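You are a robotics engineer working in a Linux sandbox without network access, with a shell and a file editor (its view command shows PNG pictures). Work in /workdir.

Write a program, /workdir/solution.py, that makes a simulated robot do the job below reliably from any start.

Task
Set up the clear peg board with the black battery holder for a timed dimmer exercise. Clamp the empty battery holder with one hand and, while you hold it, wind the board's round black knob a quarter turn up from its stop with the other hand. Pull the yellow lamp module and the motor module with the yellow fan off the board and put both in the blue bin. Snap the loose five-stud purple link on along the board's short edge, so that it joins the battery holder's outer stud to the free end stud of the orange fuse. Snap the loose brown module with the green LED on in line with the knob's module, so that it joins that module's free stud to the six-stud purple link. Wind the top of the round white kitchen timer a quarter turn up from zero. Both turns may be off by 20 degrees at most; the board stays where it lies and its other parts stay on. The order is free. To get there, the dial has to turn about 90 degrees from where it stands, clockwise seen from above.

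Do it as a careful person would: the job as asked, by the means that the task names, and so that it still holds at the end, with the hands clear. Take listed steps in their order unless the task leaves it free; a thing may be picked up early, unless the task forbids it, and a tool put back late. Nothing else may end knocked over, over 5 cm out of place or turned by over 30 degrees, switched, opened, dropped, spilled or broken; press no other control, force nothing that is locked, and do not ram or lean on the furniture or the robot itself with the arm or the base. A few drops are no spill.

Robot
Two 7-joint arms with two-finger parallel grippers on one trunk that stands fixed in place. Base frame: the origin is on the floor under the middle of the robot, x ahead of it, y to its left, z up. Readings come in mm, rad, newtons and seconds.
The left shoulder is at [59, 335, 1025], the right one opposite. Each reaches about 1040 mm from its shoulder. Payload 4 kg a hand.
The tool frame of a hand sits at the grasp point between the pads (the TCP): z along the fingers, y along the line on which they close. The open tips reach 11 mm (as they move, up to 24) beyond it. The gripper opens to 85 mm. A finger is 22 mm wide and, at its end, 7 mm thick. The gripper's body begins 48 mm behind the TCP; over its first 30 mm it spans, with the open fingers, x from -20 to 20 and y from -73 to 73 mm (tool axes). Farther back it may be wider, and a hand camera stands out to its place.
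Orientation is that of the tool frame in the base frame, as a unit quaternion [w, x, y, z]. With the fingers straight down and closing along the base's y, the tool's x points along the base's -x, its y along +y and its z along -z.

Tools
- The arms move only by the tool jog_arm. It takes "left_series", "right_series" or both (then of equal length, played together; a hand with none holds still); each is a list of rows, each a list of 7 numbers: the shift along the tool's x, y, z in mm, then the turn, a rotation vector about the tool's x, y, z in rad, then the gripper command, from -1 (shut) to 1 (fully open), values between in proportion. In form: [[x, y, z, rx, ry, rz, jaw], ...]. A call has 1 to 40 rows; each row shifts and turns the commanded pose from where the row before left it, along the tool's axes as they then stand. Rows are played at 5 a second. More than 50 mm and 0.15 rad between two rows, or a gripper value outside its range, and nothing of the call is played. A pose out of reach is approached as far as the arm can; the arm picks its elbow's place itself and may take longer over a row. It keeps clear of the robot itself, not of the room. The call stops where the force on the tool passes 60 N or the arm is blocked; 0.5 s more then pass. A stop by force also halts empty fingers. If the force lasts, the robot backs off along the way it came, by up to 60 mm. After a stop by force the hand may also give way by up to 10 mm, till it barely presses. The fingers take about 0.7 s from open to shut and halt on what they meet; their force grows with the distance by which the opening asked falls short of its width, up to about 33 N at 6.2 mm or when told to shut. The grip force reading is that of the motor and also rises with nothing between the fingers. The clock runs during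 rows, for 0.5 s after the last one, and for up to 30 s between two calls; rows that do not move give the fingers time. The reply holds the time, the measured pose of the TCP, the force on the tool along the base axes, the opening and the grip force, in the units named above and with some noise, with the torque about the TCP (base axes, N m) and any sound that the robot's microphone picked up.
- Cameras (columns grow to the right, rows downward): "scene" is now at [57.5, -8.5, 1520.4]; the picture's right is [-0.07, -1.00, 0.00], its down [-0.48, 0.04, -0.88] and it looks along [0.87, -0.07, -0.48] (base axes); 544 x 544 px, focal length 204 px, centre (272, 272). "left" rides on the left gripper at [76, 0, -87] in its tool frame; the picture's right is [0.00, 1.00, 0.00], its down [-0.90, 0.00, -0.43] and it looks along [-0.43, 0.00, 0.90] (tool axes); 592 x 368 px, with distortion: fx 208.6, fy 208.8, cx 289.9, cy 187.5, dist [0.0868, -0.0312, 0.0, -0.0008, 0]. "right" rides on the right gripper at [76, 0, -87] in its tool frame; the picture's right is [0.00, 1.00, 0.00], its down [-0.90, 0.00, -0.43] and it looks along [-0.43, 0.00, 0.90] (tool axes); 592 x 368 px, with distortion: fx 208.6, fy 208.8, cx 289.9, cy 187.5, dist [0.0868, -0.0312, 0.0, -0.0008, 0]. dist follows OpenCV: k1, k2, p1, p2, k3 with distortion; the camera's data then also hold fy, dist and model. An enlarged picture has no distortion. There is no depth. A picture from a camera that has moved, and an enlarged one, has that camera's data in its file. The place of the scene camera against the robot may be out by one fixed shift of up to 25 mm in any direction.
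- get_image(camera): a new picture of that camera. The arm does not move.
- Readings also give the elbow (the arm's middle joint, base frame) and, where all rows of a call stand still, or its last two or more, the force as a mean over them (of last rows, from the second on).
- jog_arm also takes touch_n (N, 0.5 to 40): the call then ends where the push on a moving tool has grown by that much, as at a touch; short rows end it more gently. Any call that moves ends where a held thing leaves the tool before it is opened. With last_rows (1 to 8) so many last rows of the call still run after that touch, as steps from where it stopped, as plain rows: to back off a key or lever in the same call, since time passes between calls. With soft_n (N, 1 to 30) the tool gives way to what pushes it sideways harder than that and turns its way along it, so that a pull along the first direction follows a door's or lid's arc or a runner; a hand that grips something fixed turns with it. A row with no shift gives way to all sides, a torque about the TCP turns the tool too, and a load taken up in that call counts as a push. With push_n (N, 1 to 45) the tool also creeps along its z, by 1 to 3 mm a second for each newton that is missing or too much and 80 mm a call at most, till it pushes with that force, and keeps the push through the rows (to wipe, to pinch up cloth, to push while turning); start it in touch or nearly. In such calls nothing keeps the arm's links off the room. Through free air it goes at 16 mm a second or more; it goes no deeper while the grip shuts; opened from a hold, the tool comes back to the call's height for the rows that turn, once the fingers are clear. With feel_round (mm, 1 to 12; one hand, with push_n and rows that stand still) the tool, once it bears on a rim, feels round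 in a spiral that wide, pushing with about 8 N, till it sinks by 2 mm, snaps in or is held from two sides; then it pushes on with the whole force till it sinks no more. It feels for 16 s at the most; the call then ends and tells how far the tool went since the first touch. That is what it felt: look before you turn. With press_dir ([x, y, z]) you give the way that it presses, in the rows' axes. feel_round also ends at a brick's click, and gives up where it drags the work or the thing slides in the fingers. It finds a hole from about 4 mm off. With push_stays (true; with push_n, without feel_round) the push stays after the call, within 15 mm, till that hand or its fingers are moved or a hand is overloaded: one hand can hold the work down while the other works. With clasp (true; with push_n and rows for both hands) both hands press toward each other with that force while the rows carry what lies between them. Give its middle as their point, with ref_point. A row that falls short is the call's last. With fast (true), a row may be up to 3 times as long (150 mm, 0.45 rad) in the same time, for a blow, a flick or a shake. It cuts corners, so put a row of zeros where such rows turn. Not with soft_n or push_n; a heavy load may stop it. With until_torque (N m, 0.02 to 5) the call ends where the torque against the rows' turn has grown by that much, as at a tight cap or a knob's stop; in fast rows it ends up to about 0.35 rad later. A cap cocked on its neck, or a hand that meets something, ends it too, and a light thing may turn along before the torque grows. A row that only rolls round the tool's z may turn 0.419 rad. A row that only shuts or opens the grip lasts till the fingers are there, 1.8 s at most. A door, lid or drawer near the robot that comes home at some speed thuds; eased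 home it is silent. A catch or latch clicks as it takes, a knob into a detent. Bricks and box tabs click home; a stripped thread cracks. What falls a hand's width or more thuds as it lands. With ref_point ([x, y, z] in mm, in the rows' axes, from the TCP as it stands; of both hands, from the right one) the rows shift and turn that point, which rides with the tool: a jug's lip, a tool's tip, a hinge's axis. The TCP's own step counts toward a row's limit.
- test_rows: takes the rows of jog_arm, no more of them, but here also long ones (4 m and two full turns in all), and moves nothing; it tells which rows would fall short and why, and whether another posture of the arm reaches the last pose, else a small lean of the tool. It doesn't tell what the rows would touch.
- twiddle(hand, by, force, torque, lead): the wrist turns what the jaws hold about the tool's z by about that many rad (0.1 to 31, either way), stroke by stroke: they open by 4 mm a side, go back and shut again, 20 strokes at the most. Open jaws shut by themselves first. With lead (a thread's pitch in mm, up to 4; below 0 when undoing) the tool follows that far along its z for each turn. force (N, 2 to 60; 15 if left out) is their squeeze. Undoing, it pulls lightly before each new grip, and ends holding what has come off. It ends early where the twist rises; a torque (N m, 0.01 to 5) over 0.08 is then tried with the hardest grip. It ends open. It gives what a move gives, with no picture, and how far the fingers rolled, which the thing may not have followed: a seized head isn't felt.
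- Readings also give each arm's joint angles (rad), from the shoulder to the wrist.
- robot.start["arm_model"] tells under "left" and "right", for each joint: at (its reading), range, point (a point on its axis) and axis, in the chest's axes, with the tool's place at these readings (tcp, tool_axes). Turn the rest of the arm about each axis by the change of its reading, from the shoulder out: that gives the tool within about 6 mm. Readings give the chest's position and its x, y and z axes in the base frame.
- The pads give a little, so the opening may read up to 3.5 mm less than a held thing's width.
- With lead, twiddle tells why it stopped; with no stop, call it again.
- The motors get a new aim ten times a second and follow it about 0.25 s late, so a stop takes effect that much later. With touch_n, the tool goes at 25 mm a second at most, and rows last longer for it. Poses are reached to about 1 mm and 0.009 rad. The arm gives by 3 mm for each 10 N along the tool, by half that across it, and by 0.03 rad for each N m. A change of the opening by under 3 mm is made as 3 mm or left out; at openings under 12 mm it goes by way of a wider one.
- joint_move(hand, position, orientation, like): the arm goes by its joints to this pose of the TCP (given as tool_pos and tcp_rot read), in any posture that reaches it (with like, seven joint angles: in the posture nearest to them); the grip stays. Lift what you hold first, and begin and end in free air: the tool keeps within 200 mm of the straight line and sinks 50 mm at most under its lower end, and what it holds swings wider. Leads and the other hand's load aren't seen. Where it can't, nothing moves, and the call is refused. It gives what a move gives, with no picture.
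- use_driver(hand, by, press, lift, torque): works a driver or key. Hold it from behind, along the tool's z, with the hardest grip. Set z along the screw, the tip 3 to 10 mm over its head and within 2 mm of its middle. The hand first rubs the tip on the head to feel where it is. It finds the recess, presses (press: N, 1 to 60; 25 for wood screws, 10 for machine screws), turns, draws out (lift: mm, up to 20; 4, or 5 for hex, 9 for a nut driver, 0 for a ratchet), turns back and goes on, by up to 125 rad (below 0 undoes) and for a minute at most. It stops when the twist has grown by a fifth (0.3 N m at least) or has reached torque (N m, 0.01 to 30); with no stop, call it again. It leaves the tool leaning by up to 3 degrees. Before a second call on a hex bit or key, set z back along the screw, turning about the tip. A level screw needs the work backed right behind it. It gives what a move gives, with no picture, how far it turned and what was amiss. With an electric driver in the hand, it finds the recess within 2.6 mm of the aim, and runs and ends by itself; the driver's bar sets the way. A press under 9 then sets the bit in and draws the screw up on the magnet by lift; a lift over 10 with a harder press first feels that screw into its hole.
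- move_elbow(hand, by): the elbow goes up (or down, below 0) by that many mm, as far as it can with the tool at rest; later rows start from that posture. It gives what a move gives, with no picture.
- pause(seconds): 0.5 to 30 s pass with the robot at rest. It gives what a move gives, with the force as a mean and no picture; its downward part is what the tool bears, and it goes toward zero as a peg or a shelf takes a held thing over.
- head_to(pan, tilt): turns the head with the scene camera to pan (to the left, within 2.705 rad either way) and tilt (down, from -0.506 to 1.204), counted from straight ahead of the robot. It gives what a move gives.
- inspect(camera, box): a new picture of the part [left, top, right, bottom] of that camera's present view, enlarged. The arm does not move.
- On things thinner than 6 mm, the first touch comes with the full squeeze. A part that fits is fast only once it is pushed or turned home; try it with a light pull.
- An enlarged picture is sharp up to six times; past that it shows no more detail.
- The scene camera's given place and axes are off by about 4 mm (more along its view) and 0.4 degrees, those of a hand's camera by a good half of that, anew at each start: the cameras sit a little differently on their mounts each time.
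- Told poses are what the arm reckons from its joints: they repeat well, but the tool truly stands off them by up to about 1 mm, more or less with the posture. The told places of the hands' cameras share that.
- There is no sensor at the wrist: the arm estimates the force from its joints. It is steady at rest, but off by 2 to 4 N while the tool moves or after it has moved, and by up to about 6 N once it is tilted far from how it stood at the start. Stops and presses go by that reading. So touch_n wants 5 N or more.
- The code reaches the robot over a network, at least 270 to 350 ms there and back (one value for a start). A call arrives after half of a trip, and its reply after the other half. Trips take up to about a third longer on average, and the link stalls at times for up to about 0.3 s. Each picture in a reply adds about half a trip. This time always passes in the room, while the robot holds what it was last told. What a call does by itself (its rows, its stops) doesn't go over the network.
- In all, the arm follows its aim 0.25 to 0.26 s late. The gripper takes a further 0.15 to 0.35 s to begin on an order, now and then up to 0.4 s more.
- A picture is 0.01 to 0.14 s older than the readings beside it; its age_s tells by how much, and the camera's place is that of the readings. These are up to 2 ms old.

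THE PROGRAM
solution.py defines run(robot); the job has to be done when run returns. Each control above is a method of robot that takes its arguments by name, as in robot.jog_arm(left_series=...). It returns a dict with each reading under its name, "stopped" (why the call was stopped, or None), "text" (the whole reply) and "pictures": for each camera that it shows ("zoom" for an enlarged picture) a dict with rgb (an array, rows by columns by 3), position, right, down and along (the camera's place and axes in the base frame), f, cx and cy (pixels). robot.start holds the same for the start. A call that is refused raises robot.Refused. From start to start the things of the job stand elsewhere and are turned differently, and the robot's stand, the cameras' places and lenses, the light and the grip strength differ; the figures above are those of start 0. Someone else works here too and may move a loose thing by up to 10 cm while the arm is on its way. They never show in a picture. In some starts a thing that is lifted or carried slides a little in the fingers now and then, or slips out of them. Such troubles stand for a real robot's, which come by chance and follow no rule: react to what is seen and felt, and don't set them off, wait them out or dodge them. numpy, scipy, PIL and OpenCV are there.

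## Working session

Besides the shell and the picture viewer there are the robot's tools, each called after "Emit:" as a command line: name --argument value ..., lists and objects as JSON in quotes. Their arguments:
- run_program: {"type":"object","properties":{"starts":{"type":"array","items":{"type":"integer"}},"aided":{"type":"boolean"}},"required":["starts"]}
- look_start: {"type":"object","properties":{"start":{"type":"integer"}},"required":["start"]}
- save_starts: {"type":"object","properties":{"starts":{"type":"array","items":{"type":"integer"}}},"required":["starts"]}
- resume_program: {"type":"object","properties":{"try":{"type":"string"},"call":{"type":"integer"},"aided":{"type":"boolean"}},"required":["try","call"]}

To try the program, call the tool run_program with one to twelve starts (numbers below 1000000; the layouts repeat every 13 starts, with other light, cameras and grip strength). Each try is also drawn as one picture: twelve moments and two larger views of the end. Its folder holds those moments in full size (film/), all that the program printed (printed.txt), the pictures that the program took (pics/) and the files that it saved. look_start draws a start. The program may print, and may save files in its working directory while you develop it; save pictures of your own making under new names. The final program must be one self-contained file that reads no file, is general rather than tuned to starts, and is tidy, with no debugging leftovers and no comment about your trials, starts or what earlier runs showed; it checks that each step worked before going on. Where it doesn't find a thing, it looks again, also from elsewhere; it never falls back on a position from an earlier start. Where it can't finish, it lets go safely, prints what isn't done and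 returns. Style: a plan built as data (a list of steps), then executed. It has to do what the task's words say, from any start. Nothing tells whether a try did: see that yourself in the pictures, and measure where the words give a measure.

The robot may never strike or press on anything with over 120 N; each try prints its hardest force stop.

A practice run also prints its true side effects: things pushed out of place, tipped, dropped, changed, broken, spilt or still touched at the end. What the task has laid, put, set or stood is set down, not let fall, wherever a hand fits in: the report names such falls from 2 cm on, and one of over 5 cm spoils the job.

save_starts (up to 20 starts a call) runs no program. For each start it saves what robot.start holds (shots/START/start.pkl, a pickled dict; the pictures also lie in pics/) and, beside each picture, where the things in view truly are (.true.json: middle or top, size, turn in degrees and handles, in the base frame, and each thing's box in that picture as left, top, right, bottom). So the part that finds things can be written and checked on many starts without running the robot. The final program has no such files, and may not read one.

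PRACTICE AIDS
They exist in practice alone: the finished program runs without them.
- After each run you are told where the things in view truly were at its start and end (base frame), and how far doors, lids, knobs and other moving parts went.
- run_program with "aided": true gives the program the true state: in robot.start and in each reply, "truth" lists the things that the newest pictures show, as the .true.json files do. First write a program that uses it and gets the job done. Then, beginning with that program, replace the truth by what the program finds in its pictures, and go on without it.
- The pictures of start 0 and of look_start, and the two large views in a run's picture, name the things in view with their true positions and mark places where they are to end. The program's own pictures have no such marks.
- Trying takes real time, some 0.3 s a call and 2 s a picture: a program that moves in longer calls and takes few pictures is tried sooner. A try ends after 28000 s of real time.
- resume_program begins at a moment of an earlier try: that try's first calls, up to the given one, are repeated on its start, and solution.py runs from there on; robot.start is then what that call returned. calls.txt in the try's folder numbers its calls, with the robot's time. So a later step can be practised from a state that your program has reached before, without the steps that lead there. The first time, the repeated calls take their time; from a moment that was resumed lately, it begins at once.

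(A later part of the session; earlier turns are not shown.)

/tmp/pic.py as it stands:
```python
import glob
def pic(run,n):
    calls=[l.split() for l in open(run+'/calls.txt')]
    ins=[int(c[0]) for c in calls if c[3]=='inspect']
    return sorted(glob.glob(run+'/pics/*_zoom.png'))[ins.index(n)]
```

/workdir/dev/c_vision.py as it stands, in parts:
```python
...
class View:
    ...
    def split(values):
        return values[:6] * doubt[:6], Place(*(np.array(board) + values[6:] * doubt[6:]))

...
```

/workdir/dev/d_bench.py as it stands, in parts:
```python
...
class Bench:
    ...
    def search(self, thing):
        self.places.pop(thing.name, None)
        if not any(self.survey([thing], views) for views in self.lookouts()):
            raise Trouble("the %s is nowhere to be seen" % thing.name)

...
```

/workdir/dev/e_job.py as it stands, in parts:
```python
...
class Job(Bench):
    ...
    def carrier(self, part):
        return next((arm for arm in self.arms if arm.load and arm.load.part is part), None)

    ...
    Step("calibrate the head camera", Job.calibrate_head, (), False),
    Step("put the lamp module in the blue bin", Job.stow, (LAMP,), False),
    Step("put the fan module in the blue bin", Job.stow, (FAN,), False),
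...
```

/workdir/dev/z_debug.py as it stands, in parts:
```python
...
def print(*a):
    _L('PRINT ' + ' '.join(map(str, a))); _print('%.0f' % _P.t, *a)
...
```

Emit:
run_program --starts '[45,46,47,48,49,50,51]'

```text
start 45: the program ran to its end; ended at 473 s after 211 calls; force stops 0; side effects: none; picture: runs/051_start45/film.png
truly, at the start (base frame, mm): battery holder middle [706.0, 118.0, 915.0], turned -90.0 degrees; dimmer knob middle [601.0, -22.0, 924.0], turned to 0.0 degrees (shut 0.0, open 270.0); lamp module middle [657.0, 34.0, 928.0], turned -90.0 degrees; spares bin middle [894.0, -32.0, 962.0], turned -169.0 degrees; fan motor middle [657.0, -78.0, 929.0], turned -90.0 degrees; practice board middle [657.0, 20.0, 904.0], turned -90.0 degrees; dial middle [851.0, -308.0, 948.0], turned to 0.0 degrees (shut 0.0, open 355.0); magnifying glass middle [498.0, 630.0, 909.0], turned -80.0 degrees; green led module middle [557.0, -200.0, 906.0], turned 0.0 degrees; medium link middle [573.0, -50.0, 917.0], turned -90.0 degrees; fan key middle [601.0, -78.0, 920.0], slid to -0.0 (shut 0.0, open 3.0); push key module middle [601.0, -78.0, 911.0], turned -90.0 degrees; fan middle [657.0, -78.0, 950.0], turned to -0.0 degrees (shut 0.0, open 360.0); dimmer module middle [601.0, -22.0, 911.0], turned -90.0 degrees; battery middle [613.0, -328.0, 911.0], turned 0.0 degrees; medium link middle [573.0, 62.0, 917.0], turned -90.0 degrees
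truly, at the end (base frame, mm): battery holder middle [707.0, 124.0, 915.0], turned -90.0 degrees; dimmer knob middle [603.0, -16.0, 924.0], turned to 93.5 degrees (shut 0.0, open 270.0); lamp module middle [930.0, 18.0, 920.0], turned 37.0 degrees; spares bin middle [895.0, -32.0, 962.0], turned -169.0 degrees; fan motor middle [913.0, 34.0, 923.0], turned -157.0 degrees; practice board middle [659.0, 26.0, 904.0], turned -90.0 degrees; dial middle [852.0, -308.0, 948.0], turned to 91.6 degrees (shut 0.0, open 355.0); magnifying glass middle [498.0, 630.0, 909.0], turned -80.0 degrees; battery middle [607.0, -442.0, 911.0], turned -4.0 degrees; microfibre cloth middle [554.0, -666.0, 903.0], its own corners [[383.0, -502.0, 903.0], [392.0, -826.0, 904.0], [715.0, -823.0, 903.0], [706.0, -500.0, 905.0]], 100% lying open; battery middle [623.0, -404.0, 911.0], turned 2.0 degrees; battery tray middle [615.0, -385.0, 910.0], turned 0.0 degrees; battery middle [622.0, -366.0, 911.0], turned 2.0 degrees; battery middle [613.0, -328.0, 911.0], turned 0.0 degrees
truly, parts that move: dimmer knob turns from 0 (shut) to 270 (open) degrees: 0 at the start, 0 to 93.5 on the way, 93.5 at the end; dial turns from 0 (shut) to 355 (open) degrees: 0 at the start, 0 to 93.1 on the way, 91.6 at the end; fan key slides from 0 (shut) to 3 (open) mm: -0 at the start, -0 to -0 on the way, -0 at the end; fan turns from 0 (shut) to 360 (open) degrees: -0 at the start, -32 to -0 on the way, -32 at the end; lamp switch slides from 0 (shut) to 6 (open) mm: 0 at the start, 0 to 0 on the way, 0 at the end; front bay spring slides from 0 (shut) to 3 (open) mm: -0 at the start, -0 to -0 on the way, -0 at the end; back bay spring slides from 0 (shut) to 3 (open) mm: -0 at the start, -0 to -0 on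 the way, -0 at the end; left side bench drawer slides from 0 (shut) to 415 (open) mm: 0 at the start, 0 to 0 on the way, 0 at the end
387 snap on the LED module: no hand can get at the peg board
387 snap on the LED module: no hand can get at the peg board
387 snap on the LED module: no hand can get at the peg board
387 snap on the LED module: no hand can get at the peg board
473 Not done: snap on the LED module
sounds P@126 P@190 S@328

start 46: the program ran to its end; ended at 440 s after 191 calls; force stops 0; side effects: none; picture: runs/051_start46/film.png
truly, at the start (base frame, mm): battery holder middle [555.0, 1.0, 915.0], turned 177.0 degrees; dimmer knob middle [419.0, 112.0, 924.0], turned to 0.0 degrees (shut 0.0, open 270.0); lamp module middle [473.0, 53.0, 928.0], turned 178.0 degrees; spares bin middle [781.0, -115.0, 962.0], turned 176.0 degrees; fan motor middle [361.0, 58.0, 929.0], turned 178.0 degrees; practice board middle [459.0, 54.0, 904.0], turned 178.0 degrees; dial middle [599.0, -367.0, 948.0], turned to 0.0 degrees (shut 0.0, open 355.0); fan middle [361.0, 58.0, 950.0], turned to -0.0 degrees (shut 0.0, open 360.0); fan key middle [364.0, 114.0, 920.0], slid to -0.0 (shut 0.0, open 3.0); medium link middle [393.0, 141.0, 917.0], turned 178.0 degrees; push key module middle [364.0, 114.0, 911.0], turned 178.0 degrees; dimmer module middle [419.0, 112.0, 911.0], turned 178.0 degrees; green led module middle [402.0, -150.0, 906.0], turned 0.0 degrees; six-stud link middle [430.0, 27.0, 910.0], turned 178.0 degrees; lamp switch module middle [475.0, 109.0, 910.0], turned 178.0 degrees; medium link middle [505.0, 136.0, 917.0], turned 178.0 degrees
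truly, at the end (base frame, mm): battery holder middle [559.0, 1.0, 915.0], turned 178.0 degrees; dimmer knob middle [423.0, 111.0, 924.0], turned to 85.5 degrees (shut 0.0, open 270.0); lamp module middle [799.0, -114.0, 920.0], turned 104.0 degrees; spares bin middle [781.0, -115.0, 962.0], turned 176.0 degrees; fan motor middle [803.0, -62.0, 921.0], turned -68.0 degrees; practice board middle [463.0, 53.0, 904.0], turned 178.0 degrees; dial middle [601.0, -367.0, 948.0], turned to 90.5 degrees (shut 0.0, open 355.0); battery middle [452.0, -392.0, 911.0], turned -4.0 degrees; battery middle [468.0, -354.0, 911.0], turned 2.0 degrees; battery tray middle [460.0, -335.0, 910.0], turned 0.0 degrees; battery middle [467.0, -316.0, 911.0], turned 2.0 degrees; magnifying glass middle [448.0, 680.0, 909.0], turned -80.0 degrees; battery middle [458.0, -278.0, 911.0], turned 0.0 degrees; microfibre cloth middle [504.0, -616.0, 903.0], its own corners [[333.0, -452.0, 903.0], [342.0, -776.0, 904.0], [665.0, -773.0, 903.0], [656.0, -450.0, 905.0]], 100% lying open; kitchen timer middle [601.0, -367.0, 917.0], turned -72.0 degrees; medium link middle [397.0, 140.0, 917.0], turned 178.0 degrees
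truly, parts that move: dimmer knob turns from 0 (shut) to 270 (open) degrees: 0 at the start, 0 to 85.5 on the way, 85.5 at the end; dial turns from 0 (shut) to 355 (open) degrees: 0 at the start, 0 to 91.5 on the way, 90.5 at the end; fan turns from 0 (shut) to 360 (open) degrees: -0 at the start, -0.7 to -0 on the way, -0.7 at the end; fan key slides from 0 (shut) to 3 (open) mm: -0 at the start, -0 to -0 on the way, -0 at the end; lamp switch slides from 0 (shut) to 6 (open) mm: 0 at the start, 0 to 0 on the way, 0 at the end; front bay spring slides from 0 (shut) to 3 (open) mm: -0 at the start, -0 to -0 on the way, -0 at the end; right side bench drawer slides from 0 (shut) to 415 (open) mm: 0 at the start, 0 to 0 on the way, 0 at the end; back bay spring slides from 0 (shut) to 3 (open) mm: -0 at the start, -0 to -0 on the way, -0 at the end
440 All steps are done.
sounds P@122 P@167 S@311 S@355

start 47: the program ran to its end; ended at 440 s after 183 calls; force stops 0; side effects: none; picture: runs/051_start47/film.png
truly, at the start (base frame, mm): battery holder middle [573.0, 273.0, 915.0], turned -93.0 degrees; dimmer knob middle [462.0, 138.0, 924.0], turned to 0.0 degrees (shut 0.0, open 270.0); lamp module middle [521.0, 191.0, 928.0], turned -93.0 degrees; spares bin middle [911.0, 1.0, 962.0], turned -67.0 degrees; fan motor middle [515.0, 79.0, 929.0], turned -93.0 degrees; practice board middle [520.0, 177.0, 904.0], turned -93.0 degrees; dial middle [644.0, -70.0, 948.0], turned to 0.0 degrees (shut 0.0, open 355.0); fan middle [515.0, 79.0, 950.0], turned to -0.0 degrees (shut 0.0, open 360.0); fan key middle [459.0, 82.0, 920.0], slid to -0.0 (shut 0.0, open 3.0); push key module middle [459.0, 82.0, 911.0], turned -93.0 degrees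; medium link middle [433.0, 111.0, 917.0], turned -93.0 degrees; green led module middle [520.0, -92.0, 906.0], turned 0.0 degrees; dimmer module middle [462.0, 138.0, 911.0], turned -93.0 degrees; magnifying glass middle [498.0, 630.0, 909.0], turned -80.0 degrees; lamp switch module middle [465.0, 194.0, 910.0], turned -93.0 degrees; battery middle [576.0, -220.0, 911.0], turned 0.0 degrees
truly, at the end (base frame, mm): battery holder middle [572.0, 272.0, 915.0], turned -92.0 degrees; dimmer knob middle [462.0, 136.0, 924.0], turned to 96.1 degrees (shut 0.0, open 270.0); lamp module middle [927.0, -40.0, 920.0], turned 86.0 degrees; spares bin middle [911.0, 1.0, 962.0], turned -67.0 degrees; fan motor middle [846.0, -20.0, 932.0], turned 121.0 degrees; practice board middle [519.0, 176.0, 904.0], turned -92.0 degrees; dial middle [645.0, -72.0, 948.0], turned to 90.9 degrees (shut 0.0, open 355.0); fuse module middle [440.0, 277.0, 910.0], turned -92.0 degrees; magnifying glass middle [498.0, 630.0, 909.0], turned -80.0 degrees; five-stud link middle [497.0, 303.0, 917.0], turned 88.0 degrees; medium link middle [437.0, 221.0, 917.0], turned -92.0 degrees; battery middle [570.0, -334.0, 911.0], turned -4.0 degrees; lamp switch module middle [464.0, 192.0, 910.0], turned -92.0 degrees; microfibre cloth middle [554.0, -666.0, 903.0], its own corners [[383.0, -502.0, 903.0], [392.0, -826.0, 904.0], [715.0, -823.0, 903.0], [706.0, -500.0, 905.0]], 100% lying open; battery middle [586.0, -296.0, 911.0], turned 2.0 degrees; battery tray middle [578.0, -277.0, 910.0], turned 0.0 degrees
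truly, parts that move: dimmer knob turns from 0 (shut) to 270 (open) degrees: 0 at the start, 0 to 96.1 on the way, 96.1 at the end; dial turns from 0 (shut) to 355 (open) degrees: 0 at the start, 0 to 92.3 on the way, 90.9 at the end; fan turns from 0 (shut) to 360 (open) degrees: -0 at the start, -0 to 58.9 on the way, 58.9 at the end; fan key slides from 0 (shut) to 3 (open) mm: -0 at the start, -0 to -0 on the way, -0 at the end; lamp switch slides from 0 (shut) to 6 (open) mm: 0 at the start, 0 to 0 on the way, 0 at the end; back bay spring slides from 0 (shut) to 3 (open) mm: -0 at the start, -0 to -0 on the way, -0 at the end; front bay spring slides from 0 (shut) to 3 (open) mm: -0 at the start, -0 to -0 on the way, -0 at the end; left side bench drawer slides from 0 (shut) to 415 (open) mm: 0 at the start, 0 to 0 on the way, 0 at the end
440 All steps are done.
sounds P@129 P@187 S@316 S@361

start 48: the program ran to its end; ended at 424 s after 181 calls; force stops 0; side effects: none; picture: runs/051_start48/film.png
truly, at the start (base frame, mm): battery holder middle [580.0, 251.0, 915.0], turned -90.0 degrees; dimmer knob middle [476.0, 111.0, 924.0], turned to 0.0 degrees (shut 0.0, open 270.0); lamp module middle [532.0, 167.0, 928.0], turned -90.0 degrees; spares bin middle [829.0, -56.0, 962.0], turned 31.0 degrees; fan motor middle [533.0, 55.0, 929.0], turned -90.0 degrees; practice board middle [532.0, 153.0, 904.0], turned -90.0 degrees; dial middle [613.0, -91.0, 948.0], turned to 0.0 degrees (shut 0.0, open 355.0); fan middle [533.0, 55.0, 950.0], turned to -0.0 degrees (shut 0.0, open 360.0); fan key middle [477.0, 55.0, 920.0], slid to -0.0 (shut 0.0, open 3.0); green led module middle [520.0, -100.0, 906.0], turned 0.0 degrees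; medium link middle [448.0, 83.0, 917.0], turned -90.0 degrees; push key module middle [477.0, 55.0, 911.0], turned -90.0 degrees; medium link middle [448.0, 195.0, 917.0], turned -90.0 degrees; fuse module middle [447.0, 251.0, 910.0], turned -90.0 degrees; dimmer module middle [476.0, 111.0, 911.0], turned -90.0 degrees; lamp switch module middle [476.0, 167.0, 910.0], turned -90.0 degrees
truly, at the end (base frame, mm): battery holder middle [579.0, 251.0, 915.0], turned -90.0 degrees; dimmer knob middle [476.0, 110.0, 924.0], turned to 94.4 degrees (shut 0.0, open 270.0); lamp module middle [842.0, -27.0, 920.0], turned 111.0 degrees; spares bin middle [829.0, -56.0, 962.0], turned 31.0 degrees; fan motor middle [856.0, -68.0, 921.0], turned 103.0 degrees; practice board middle [531.0, 152.0, 904.0], turned -90.0 degrees; dial middle [613.0, -89.0, 948.0], turned to 91.5 degrees (shut 0.0, open 355.0); magnifying glass middle [498.0, 630.0, 909.0], turned -80.0 degrees; fuse module middle [447.0, 250.0, 910.0], turned -90.0 degrees; five-stud link middle [503.0, 278.0, 917.0], turned 91.0 degrees; battery middle [570.0, -342.0, 911.0], turned -4.0 degrees; medium link middle [447.0, 194.0, 917.0], turned -90.0 degrees; microfibre cloth middle [554.0, -666.0, 903.0], its own corners [[383.0, -502.0, 903.0], [392.0, -826.0, 904.0], [715.0, -823.0, 903.0], [706.0, -500.0, 905.0]], 100% lying open; battery middle [586.0, -304.0, 911.0], turned 2.0 degrees; battery tray middle [578.0, -285.0, 910.0], turned 0.0 degrees; battery middle [585.0, -266.0, 911.0], turned 2.0 degrees
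truly, parts that move: dimmer knob turns from 0 (shut) to 270 (open) degrees: 0 at the start, 0 to 94.4 on the way, 94.4 at the end; dial turns from 0 (shut) to 355 (open) degrees: 0 at the start, 0 to 92.7 on the way, 91.5 at the end; fan turns from 0 (shut) to 360 (open) degrees: -0 at the start, -1.9 to 0.2 on the way, -1.9 at the end; fan key slides from 0 (shut) to 3 (open) mm: -0 at the start, -0 to -0 on the way, -0 at the end; lamp switch slides from 0 (shut) to 6 (open) mm: 0 at the start, 0 to 0 on the way, 0 at the end; back bay spring slides from 0 (shut) to 3 (open) mm: -0 at the start, -0 to -0 on the way, -0 at the end; front bay spring slides from 0 (shut) to 3 (open) mm: -0 at the start, -0 to -0 on the way, -0 at the end; left side bench drawer slides from 0 (shut) to 415 (open) mm: 0 at the start, 0 to 0 on the way, 0 at the end
424 All steps are done.
sounds P@119 P@166 S@298 S@347

start 49: the program ran to its end; ended at 603 s after 254 calls; force stops 0; side effects: none; picture: runs/051_start49/film.png
truly, at the start (base frame, mm): battery holder middle [564.0, 70.0, 915.0], turned 159.0 degrees; dimmer knob middle [471.0, 218.0, 924.0], turned to 0.0 degrees (shut 0.0, open 270.0); lamp module middle [503.0, 146.0, 928.0], turned 159.0 degrees; spares bin middle [797.0, 186.0, 962.0], turned -4.0 degrees; fan motor middle [399.0, 187.0, 929.0], turned 159.0 degrees; practice board middle [490.0, 151.0, 904.0], turned 159.0 degrees; dial middle [815.0, 4.0, 948.0], turned to 0.0 degrees (shut 0.0, open 355.0); fan middle [399.0, 187.0, 950.0], turned to -0.0 degrees (shut 0.0, open 360.0); green led module middle [470.0, -57.0, 906.0], turned 0.0 degrees; fan key middle [419.0, 239.0, 920.0], slid to -0.0 (shut 0.0, open 3.0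); push key module middle [419.0, 239.0, 911.0], turned 159.0 degrees; medium link middle [455.0, 255.0, 917.0], turned 159.0 degrees; battery middle [526.0, -185.0, 911.0], turned 0.0 degrees; dimmer module middle [471.0, 218.0, 911.0], turned 159.0 degrees; six-stud link middle [454.0, 135.0, 910.0], turned 159.0 degrees; battery middle [535.0, -223.0, 911.0], turned 2.0 degrees
truly, at the end (base frame, mm): battery holder middle [567.0, 69.0, 915.0], turned 158.0 degrees; dimmer knob middle [475.0, 217.0, 924.0], turned to 83.9 degrees (shut 0.0, open 270.0); lamp module middle [818.0, 191.0, 920.0], turned -93.0 degrees; spares bin middle [797.0, 186.0, 962.0], turned -4.0 degrees; fan motor middle [817.0, 144.0, 921.0], turned -104.0 degrees; practice board middle [494.0, 150.0, 904.0], turned 158.0 degrees; dial middle [815.0, 2.0, 948.0], turned to 90.1 degrees (shut 0.0, open 355.0); magnifying glass middle [448.0, 630.0, 909.0], turned -80.0 degrees; fan key middle [423.0, 238.0, 920.0], slid to -0.0 (shut 0.0, open 3.0); medium link middle [459.0, 254.0, 917.0], turned 158.0 degrees; push key module middle [423.0, 238.0, 911.0], turned 158.0 degrees; battery middle [520.0, -299.0, 911.0], turned -4.0 degrees; microfibre cloth middle [504.0, -666.0, 903.0], its own corners [[333.0, -502.0, 903.0], [342.0, -826.0, 904.0], [665.0, -823.0, 903.0], [656.0, -500.0, 905.0]], 100% lying open; dimmer module middle [475.0, 217.0, 911.0], turned 158.0 degrees; battery middle [536.0, -261.0, 911.0], turned 2.0 degrees; battery tray middle [528.0, -242.0, 910.0], turned 0.0 degrees
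truly, parts that move: dimmer knob turns from 0 (shut) to 270 (open) degrees: 0 at the start, 0 to 84 on the way, 83.9 at the end; dial turns from 0 (shut) to 355 (open) degrees: 0 at the start, 0 to 91.6 on the way, 90.1 at the end; fan turns from 0 (shut) to 360 (open) degrees: -0 at the start, -0.1 to -0 on the way, -0.1 at the end; fan key slides from 0 (shut) to 3 (open) mm: -0 at the start, -0 to -0 on the way, -0 at the end; lamp switch slides from 0 (shut) to 6 (open) mm: 0 at the start, 0 to 0 on the way, 0 at the end; front bay spring slides from 0 (shut) to 3 (open) mm: -0 at the start, -0 to -0 on the way, -0 at the end; back bay spring slides from 0 (shut) to 3 (open) mm: -0 at the start, -0 to -0 on the way, -0 at the end; left side bench drawer slides from 0 (shut) to 415 (open) mm: 0 at the start, 0 to 0 on the way, 0 at the end
256 clamp the holder and wind the knob: the knob stands at 60 degrees
solution.py:675: RuntimeWarning: divide by zero encountered in log
  grey = np.log(rgb.mean(axis=-1))
solution.py:676: RuntimeWarning: invalid value encountered in subtract
  return cv2.GaussianBlur(grey, (0, 0), 1.0) - cv2.GaussianBlur(grey, (61, 1), 14.0)
603 All steps are done.
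sounds P@124 P@173 P@240 S@326 S@435 S@513

start 50: the program ran to its end; ended at 415 s after 181 calls; force stops 0; side effects: none; picture: runs/051_start50/film.png
truly, at the start (base frame, mm): battery holder middle [590.0, 168.0, 915.0], turned -90.0 degrees; dimmer knob middle [485.0, 28.0, 924.0], turned to 0.0 degrees (shut 0.0, open 270.0); lamp module middle [541.0, 84.0, 928.0], turned -90.0 degrees; spares bin middle [766.0, 292.0, 962.0], turned 6.0 degrees; fan motor middle [541.0, -28.0, 929.0], turned -90.0 degrees; practice board middle [541.0, 70.0, 904.0], turned -90.0 degrees; dial middle [764.0, -139.0, 948.0], turned to 0.0 degrees (shut 0.0, open 355.0); green led module middle [441.0, -150.0, 906.0], turned 0.0 degrees; medium link middle [457.0, 112.0, 917.0], turned -90.0 degrees; fuse module middle [457.0, 168.0, 910.0], turned -90.0 degrees; fan key middle [485.0, -28.0, 920.0], slid to -0.0 (shut 0.0, open 3.0); fan middle [541.0, -28.0, 950.0], turned to -0.0 degrees (shut 0.0, open 360.0); medium link middle [457.0, 0.0, 917.0], turned -90.0 degrees; push key module middle [485.0, -28.0, 911.0], turned -90.0 degrees; lamp switch module middle [485.0, 84.0, 910.0], turned -90.0 degrees; dimmer module middle [485.0, 28.0, 911.0], turned -90.0 degrees
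truly, at the end (base frame, mm): battery holder middle [590.0, 169.0, 915.0], turned -90.0 degrees; dimmer knob middle [485.0, 29.0, 924.0], turned to 96.4 degrees (shut 0.0, open 270.0); lamp module middle [782.0, 301.0, 920.0], turned -84.0 degrees; spares bin middle [766.0, 292.0, 962.0], turned 6.0 degrees; fan motor middle [770.0, 249.0, 921.0], turned 66.0 degrees; practice board middle [541.0, 71.0, 904.0], turned -90.0 degrees; dial middle [764.0, -138.0, 948.0], turned to 91.9 degrees (shut 0.0, open 355.0); battery middle [491.0, -392.0, 911.0], turned -4.0 degrees; battery middle [507.0, -354.0, 911.0], turned 2.0 degrees; battery tray middle [499.0, -335.0, 910.0], turned 0.0 degrees; magnifying glass middle [448.0, 680.0, 909.0], turned -80.0 degrees; battery middle [506.0, -316.0, 911.0], turned 2.0 degrees; microfibre cloth middle [504.0, -616.0, 903.0], its own corners [[333.0, -452.0, 903.0], [342.0, -776.0, 904.0], [665.0, -773.0, 903.0], [656.0, -450.0, 905.0]], 100% lying open; battery middle [497.0, -278.0, 911.0], turned 0.0 degrees; fuse module middle [457.0, 169.0, 910.0], turned -90.0 degrees; five-stud link middle [513.0, 197.0, 917.0], turned 90.0 degrees
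truly, parts that move: dimmer knob turns from 0 (shut) to 270 (open) degrees: 0 at the start, 0 to 96.4 on the way, 96.4 at the end; dial turns from 0 (shut) to 355 (open) degrees: 0 at the start, 0 to 93.2 on the way, 91.9 at the end; fan key slides from 0 (shut) to 3 (open) mm: -0 at the start, -0 to -0 on the way, -0 at the end; fan turns from 0 (shut) to 360 (open) degrees: -0 at the start, -0 to 0.3 on the way, 0.3 at the end; lamp switch slides from 0 (shut) to 6 (open) mm: 0 at the start, 0 to 0 on the way, 0 at the end; front bay spring slides from 0 (shut) to 3 (open) mm: -0 at the start, -0 to -0 on the way, -0 at the end; left side bench drawer slides from 0 (shut) to 415 (open) mm: 0 at the start, 0 to 0 on the way, 0 at the end; back bay spring slides from 0 (shut) to 3 (open) mm: -0 at the start, -0 to -0 on the way, -0 at the end
415 All steps are done.
sounds P@117 P@162 S@286 S@333

start 51: the program ran to its end; ended at 463 s after 201 calls; force stops 0; side effects: none; picture: runs/051_start51/film.png
truly, at the start (base frame, mm): battery holder middle [605.0, 118.0, 915.0], turned -90.0 degrees; dimmer knob middle [500.0, -22.0, 924.0], turned to 0.0 degrees (shut 0.0, open 270.0); lamp module middle [556.0, 34.0, 928.0], turned -90.0 degrees; spares bin middle [904.0, 152.0, 962.0], turned -39.0 degrees; fan motor middle [556.0, -78.0, 929.0], turned -90.0 degrees; practice board middle [556.0, 20.0, 904.0], turned -90.0 degrees; dial middle [712.0, -218.0, 948.0], turned to 0.0 degrees (shut 0.0, open 355.0); green led module middle [456.0, -200.0, 906.0], turned 0.0 degrees; fuse module middle [472.0, 118.0, 910.0], turned -90.0 degrees; medium link middle [472.0, -50.0, 917.0], turned -90.0 degrees; fan key middle [500.0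, -78.0, 920.0], slid to -0.0 (shut 0.0, open 3.0); medium link middle [472.0, 62.0, 917.0], turned -90.0 degrees; fan middle [556.0, -78.0, 950.0], turned to -0.0 degrees (shut 0.0, open 360.0); push key module middle [500.0, -78.0, 911.0], turned -90.0 degrees; dimmer module middle [500.0, -22.0, 911.0], turned -90.0 degrees; lamp switch module middle [500.0, 34.0, 910.0], turned -90.0 degrees
truly, at the end (base frame, mm): battery holder middle [606.0, 124.0, 915.0], turned -90.0 degrees; dimmer knob middle [502.0, -16.0, 924.0], turned to 86.1 degrees (shut 0.0, open 270.0); lamp module middle [861.0, 82.0, 913.0], turned 174.0 degrees; spares bin middle [904.0, 152.0, 962.0], turned -39.0 degrees; fan motor middle [886.0, 152.0, 918.0], turned -134.0 degrees; practice board middle [558.0, 26.0, 904.0], turned -90.0 degrees; dial middle [713.0, -217.0, 948.0], turned to 93.4 degrees (shut 0.0, open 355.0); battery middle [506.0, -442.0, 911.0], turned -4.0 degrees; battery middle [522.0, -404.0, 911.0], turned 2.0 degrees; battery tray middle [514.0, -385.0, 910.0], turned 0.0 degrees; battery middle [521.0, -366.0, 911.0], turned 2.0 degrees; magnifying glass middle [498.0, 630.0, 909.0], turned -80.0 degrees; battery middle [512.0, -328.0, 911.0], turned 0.0 degrees; microfibre cloth middle [554.0, -666.0, 903.0], its own corners [[383.0, -502.0, 903.0], [392.0, -826.0, 904.0], [715.0, -823.0, 903.0], [706.0, -500.0, 905.0]], 100% lying open
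truly, parts that move: dimmer knob turns from 0 (shut) to 270 (open) degrees: 0 at the start, 0 to 86.1 on the way, 86.1 at the end; dial turns from 0 (shut) to 355 (open) degrees: 0 at the start, 0 to 94.6 on the way, 93.4 at the end; fan key slides from 0 (shut) to 3 (open) mm: -0 at the start, -0 to -0 on the way, -0 at the end; fan turns from 0 (shut) to 360 (open) degrees: -0 at the start, -28.6 to -0 on the way, -28.6 at the end; lamp switch slides from 0 (shut) to 6 (open) mm: 0 at the start, 0 to 0 on the way, 0 at the end; front bay spring slides from 0 (shut) to 3 (open) mm: -0 at the start, -0 to -0 on the way, -0 at the end; back bay spring slides from 0 (shut) to 3 (open) mm: -0 at the start, -0 to -0 on the way, -0 at the end; left side bench drawer slides from 0 (shut) to 415 (open) mm: 0 at the start, 0 to 0 on the way, 0 at the end
297 snap on the five-stud link: the five-stud link does not lie on its studs
463 All steps are done.
sounds P@126 P@181 S@336 S@381
```

```bash
cd /workdir/runs; grep -h -E "RELEASE|OFF_SEAT [0-9]\." 051_start*/log.txt | awk '/RELEASE/{sub(/.*err/,""); printf "%s",$0} /OFF_SEAT/{printf " off %s\n",$4}' | grep '\[' | tr '\n' ';'; echo; grep -h DIAL_SHIFT 05[01]_start*/log.txt | awk '{printf "%s ",$4}'; echo; grep -h SIGHT 051_start*/log.txt | sed 's/.*\], //; s/), None)//' | tr '\n' ' '; grep -E "FAILED|SURVEY" 051_start*/log.txt | grep -v SURVEY | cut -c1-90; awk '$1>=84 && $1<=150' 051_start49/log.txt | grep -E "heard|SIGHT|push|PRINT|==" | cut -c1-130
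python3 - <<'E'
import glob,cv2,numpy as np,re
exec(open('/tmp/pic.py').read())
ims=[]
for run in sorted(glob.glob('051_start*')):
    n=[int(l.split()[0]) for l in open(run+'/log.txt') if 'MEASURE' in l and 'blue bin' in l][-1]
    im=cv2.imread(pic(run,n)); im=cv2.resize(im[:300,80:530],(390,260)); cv2.putText(im,f'{run[-2:]} {n}',(5,20),0,0.6,(0,255,255),2); ims.append(im)
ims+= [np.zeros_like(ims[0])]*(-len(ims)%4)
cv2.imwrite('/tmp/k.png',np.vstack([np.hstack(ims[i:i+4]) for i in range(0,len(ims),4)]))
E
```

```text
 [-0.7 -0.1  1.3] off 0.9; [ 0.3 -0.4  2.6] off 0.0; [0.3 0.3 1.3] off 0.6; [ 0.5 -0.5  0.9] off 0.6; [-0.1 -0.4  1.2] off 0.4; [ 1.  -0.1  1. ] off 0.4; [ 1.  -0.7  1.2] off 0.2; [-0.1  0.7  2.8] off 0.6; [0.6 0.6 0.8] off 0.8; [ 0.7 -0.2  1. ] off 0.2; [0.3 0.7 1.3] off 0.9; [ 0.4 -0.3  0.2] off 0.4; [0.9 0.6 1.6] off 4.2; [ 0.5 -0.5  1.4] off 0.6; [ 0.7 -0.2  4.2] off 0.6;
(31.5, (31.5, (31.0, (31.5, (32.0, (31.0, (32.0, (32.0, (31.0, (33.5, (33.0, (28.5, (32.5, (31.0, (31.0, (31.0, (30.0, (29.5, (33.0, (31.5, (30.5, (32.0, (32.0, (30.0, (31.5, (32.0, (32.0, (31.5, (30.5, (31.5, (None, (32.0, (30.0, (32.5, (32.0, (30.5, (31.5, (30.5, (33.0, 
2 34 94 -3 79 85 0 98 1 95 -2 60 60 82 0 96 0 86 051_start48/log.txt:166 395.4 MEASURE r kitchen timer FAILED [612.5 -90.5 899.8   0. ] tru
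051_start49/log.txt:188 470.7 MEASURE r LED module FAILED [454.  165.6 911.2 158.3] truth 
051_start49/log.txt:190 473.1 MEASURE r LED module FAILED [454.  165.6 911.2 158.3] truth 
051_start49/log.txt:192 475.8 MEASURE r LED module FAILED [454.  165.6 911.2 158.3] truth 
051_start49/log.txt:194 479.1 MEASURE r LED module FAILED [454.  165.6 911.2 158.3] truth 
051_start51/log.txt:199 457.2 MEASURE r kitchen timer FAILED [ 712.5 -217.   899.5    0. ]
 86 236.4   jog l n=7 {'push_n': 3.0} p=[471.3 219.5 954.4] F=[-0.2 -0.1  4. ] w=0.0 g=18 q7=-1.65  
 87 240.1   jog l n=14 {'push_n': 3.0} p=[471.6 219.4 954.2] F=[ 1.8 -0.6  3.5] w=0.0 g=18 q7=-0.10  ['heard: pop']
 90 243.6 SIGHT_KNOB (([471.03, 220.16, 929.8], 60), None)
 94 256.3 PRINT clamp the holder and wind the knob: the knob stands at 60 degrees
101 273.4   jog r n=7 {'push_n': 14} p=[573.3  89.7 936.4] F=[-2.8 -1.7 13.4] w=0.0 g=22 q7=-0.95  
102 275.7   jog r n=7 {'push_n': 18} p=[573.5  90.2 935.7] F=[-2.3 -1.8 17.5] w=0.0 g=18 q7=-0.95  
103 278.0   jog r n=7 {'push_n': 24} p=[573.6  90.3 935.7] F=[-3.5 -3.  23.8] w=0.0 g=18 q7=-0.95  
112 301.5   jog l n=7 {'push_n': 14} p=[471.3 219.7 954.2] F=[-1.1  2.2 13.5] w=0.0 g=18 q7=0.40  
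113 303.8   jog l n=7 {'push_n': 18} p=[471.4 219.7 954.2] F=[-1.9  2.5 17.5] w=0.0 g=18 q7=0.40  
114 306.1   jog l n=7 {'push_n': 24} p=[471.5 219.7 954.1] F=[-3.4  2.8 23.5] w=0.0 g=17 q7=0.40  
122 321.6   jog l n=7 {'push_n': 14} p=[456.3 256.1 944.1] F=[-2.2  1.4 13.6] w=0.0 g=22 q7=0.48  
123 323.9   jog l n=7 {'push_n': 18} p=[456.5 256.  944. ] F=[-3.4  1.6 18.1] w=0.0 g=23 q7=0.48  
124 326.2   jog l n=7 {'push_n': 24} p=[456.6 256.  943.9] F=[-3.8  2.  24.5] w=0.0 g=22 q7=0.48  ['heard: snap']
136 357.2 SIGHT_KNOB (([472.78, 218.85, 929.8], 60), None)
140 367.3   jog l n=7 {'push_n': 3.0} p=[472.5 219.1 954.3] F=[1.4 1.3 3.2] w=0.0 g=18 q7=-0.68  
141 369.2   jog l n=5 {'push_n': 3.0} p=[473.  218.4 954.2] F=[0.1 0.9 4.6] w=0.0 g=18 q7=-0.15  
144 372.7 SIGHT_KNOB (([472.48, 219.6, 929.8], 82), None)
148 384.9 == see that the board's own parts are fast {'pop': 1, 'snap': 1}
148 384.9 == snap on the five-stud link {'pop': 1, 'snap': 1}
```

View /tmp/k.png

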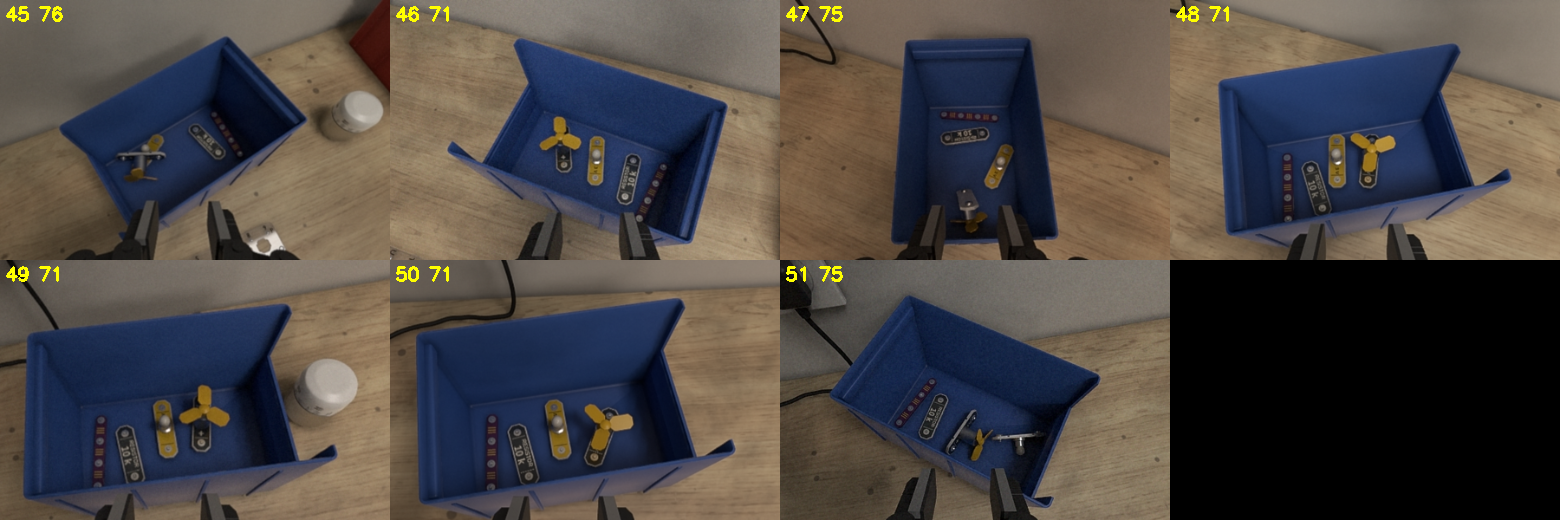

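```bash
cd /workdir/runs; python3 - <<'E'
import glob,cv2,numpy as np,re
exec(open('/tmp/pic.py').read())
for run in sorted(glob.glob('05[01]_start*')):
    L=open(run+'/log.txt').read()
    s=[l for l in L.splitlines() if 'SURVEY' in l][1]
    o=[]
    for name in ('five-stud link','LED module','kitchen timer','blue bin'):
        a=re.search(name+r"': array\(\[(.*?)\]",s); b=re.search(r'MEASURE . '+name+r' ok \[(.*?)\]',L)
        a=np.array(a.group(1).split(','),float) if a else np.full(4,np.nan); b=np.array(b.group(1).split(),float); o.append(round(float(np.hypot(*(a-b)[:2])),1))
    print(run[-2:],o,end='; ')
ims=[]
for run,ns in (('051_start49',(188,190,192,194)),('051_start48',(166,)),('051_start51',(199,)),('050_start43',(204,209))):
    for n in ns:
        im=cv2.resize(cv2.imread(pic(run,n)),(400,250)); cv2.putText(im,f'{run[-2:]} {n}',(5,20),0,0.6,(0,255,255),2); ims.append(im)
cv2.imwrite('/tmp/k.png',np.vstack([np.hstack(ims[i:i+4]) for i in range(0,len(ims),4)]))
E
awk '$1>=194 && $1<=212' 051_start49/log.txt | grep -v jog | cut -c1-150
```

```text
39 [3.0, 1.9, 6.8, 9.5]; 40 [7.2, 0.3, 5.2, 7.2]; 41 [4.3, 1.1, 6.4, 5.4]; 42 [2.5, 1.4, 9.0, 5.0]; 43 [7.7, 0.4, 7.4, 5.7]; 44 [3.8, 0.1, 8.3, 7.2]; 45 [5.5, nan, 3.6, 5.9]; 46 [5.4, 2.1, 10.3, 5.4]; 47 [1.1, 0.5, 4.1, 8.6]; 48 [4.3, 0.2, 6.3, 8.2]; 49 [5.9, 0.9, 7.4, 7.0]; 50 [2.7, 2.0, 7.4, 6.3]; 51 [2.9, 0.8, 5.1, 7.6]; 194 479.1 MEASURE r LED module FAILED [454.  165.6 911.2 158.3] truth None
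201 485.0 SURVEY {'LED module': array([464. , 169.5, 899. , 157.5])}
203 494.8 MEASURE l LED module ok [454.3 166.5 912.7 158.8] truth None
205 497.1 MEASURE l LED module ok [454.1 166.5 912.6 158.8] truth None
207 499.0 MEASURE l peg board ok [493.2 151.3 898.8 158.7] truth None
207 499.0 OFF_SEAT 0.2
```

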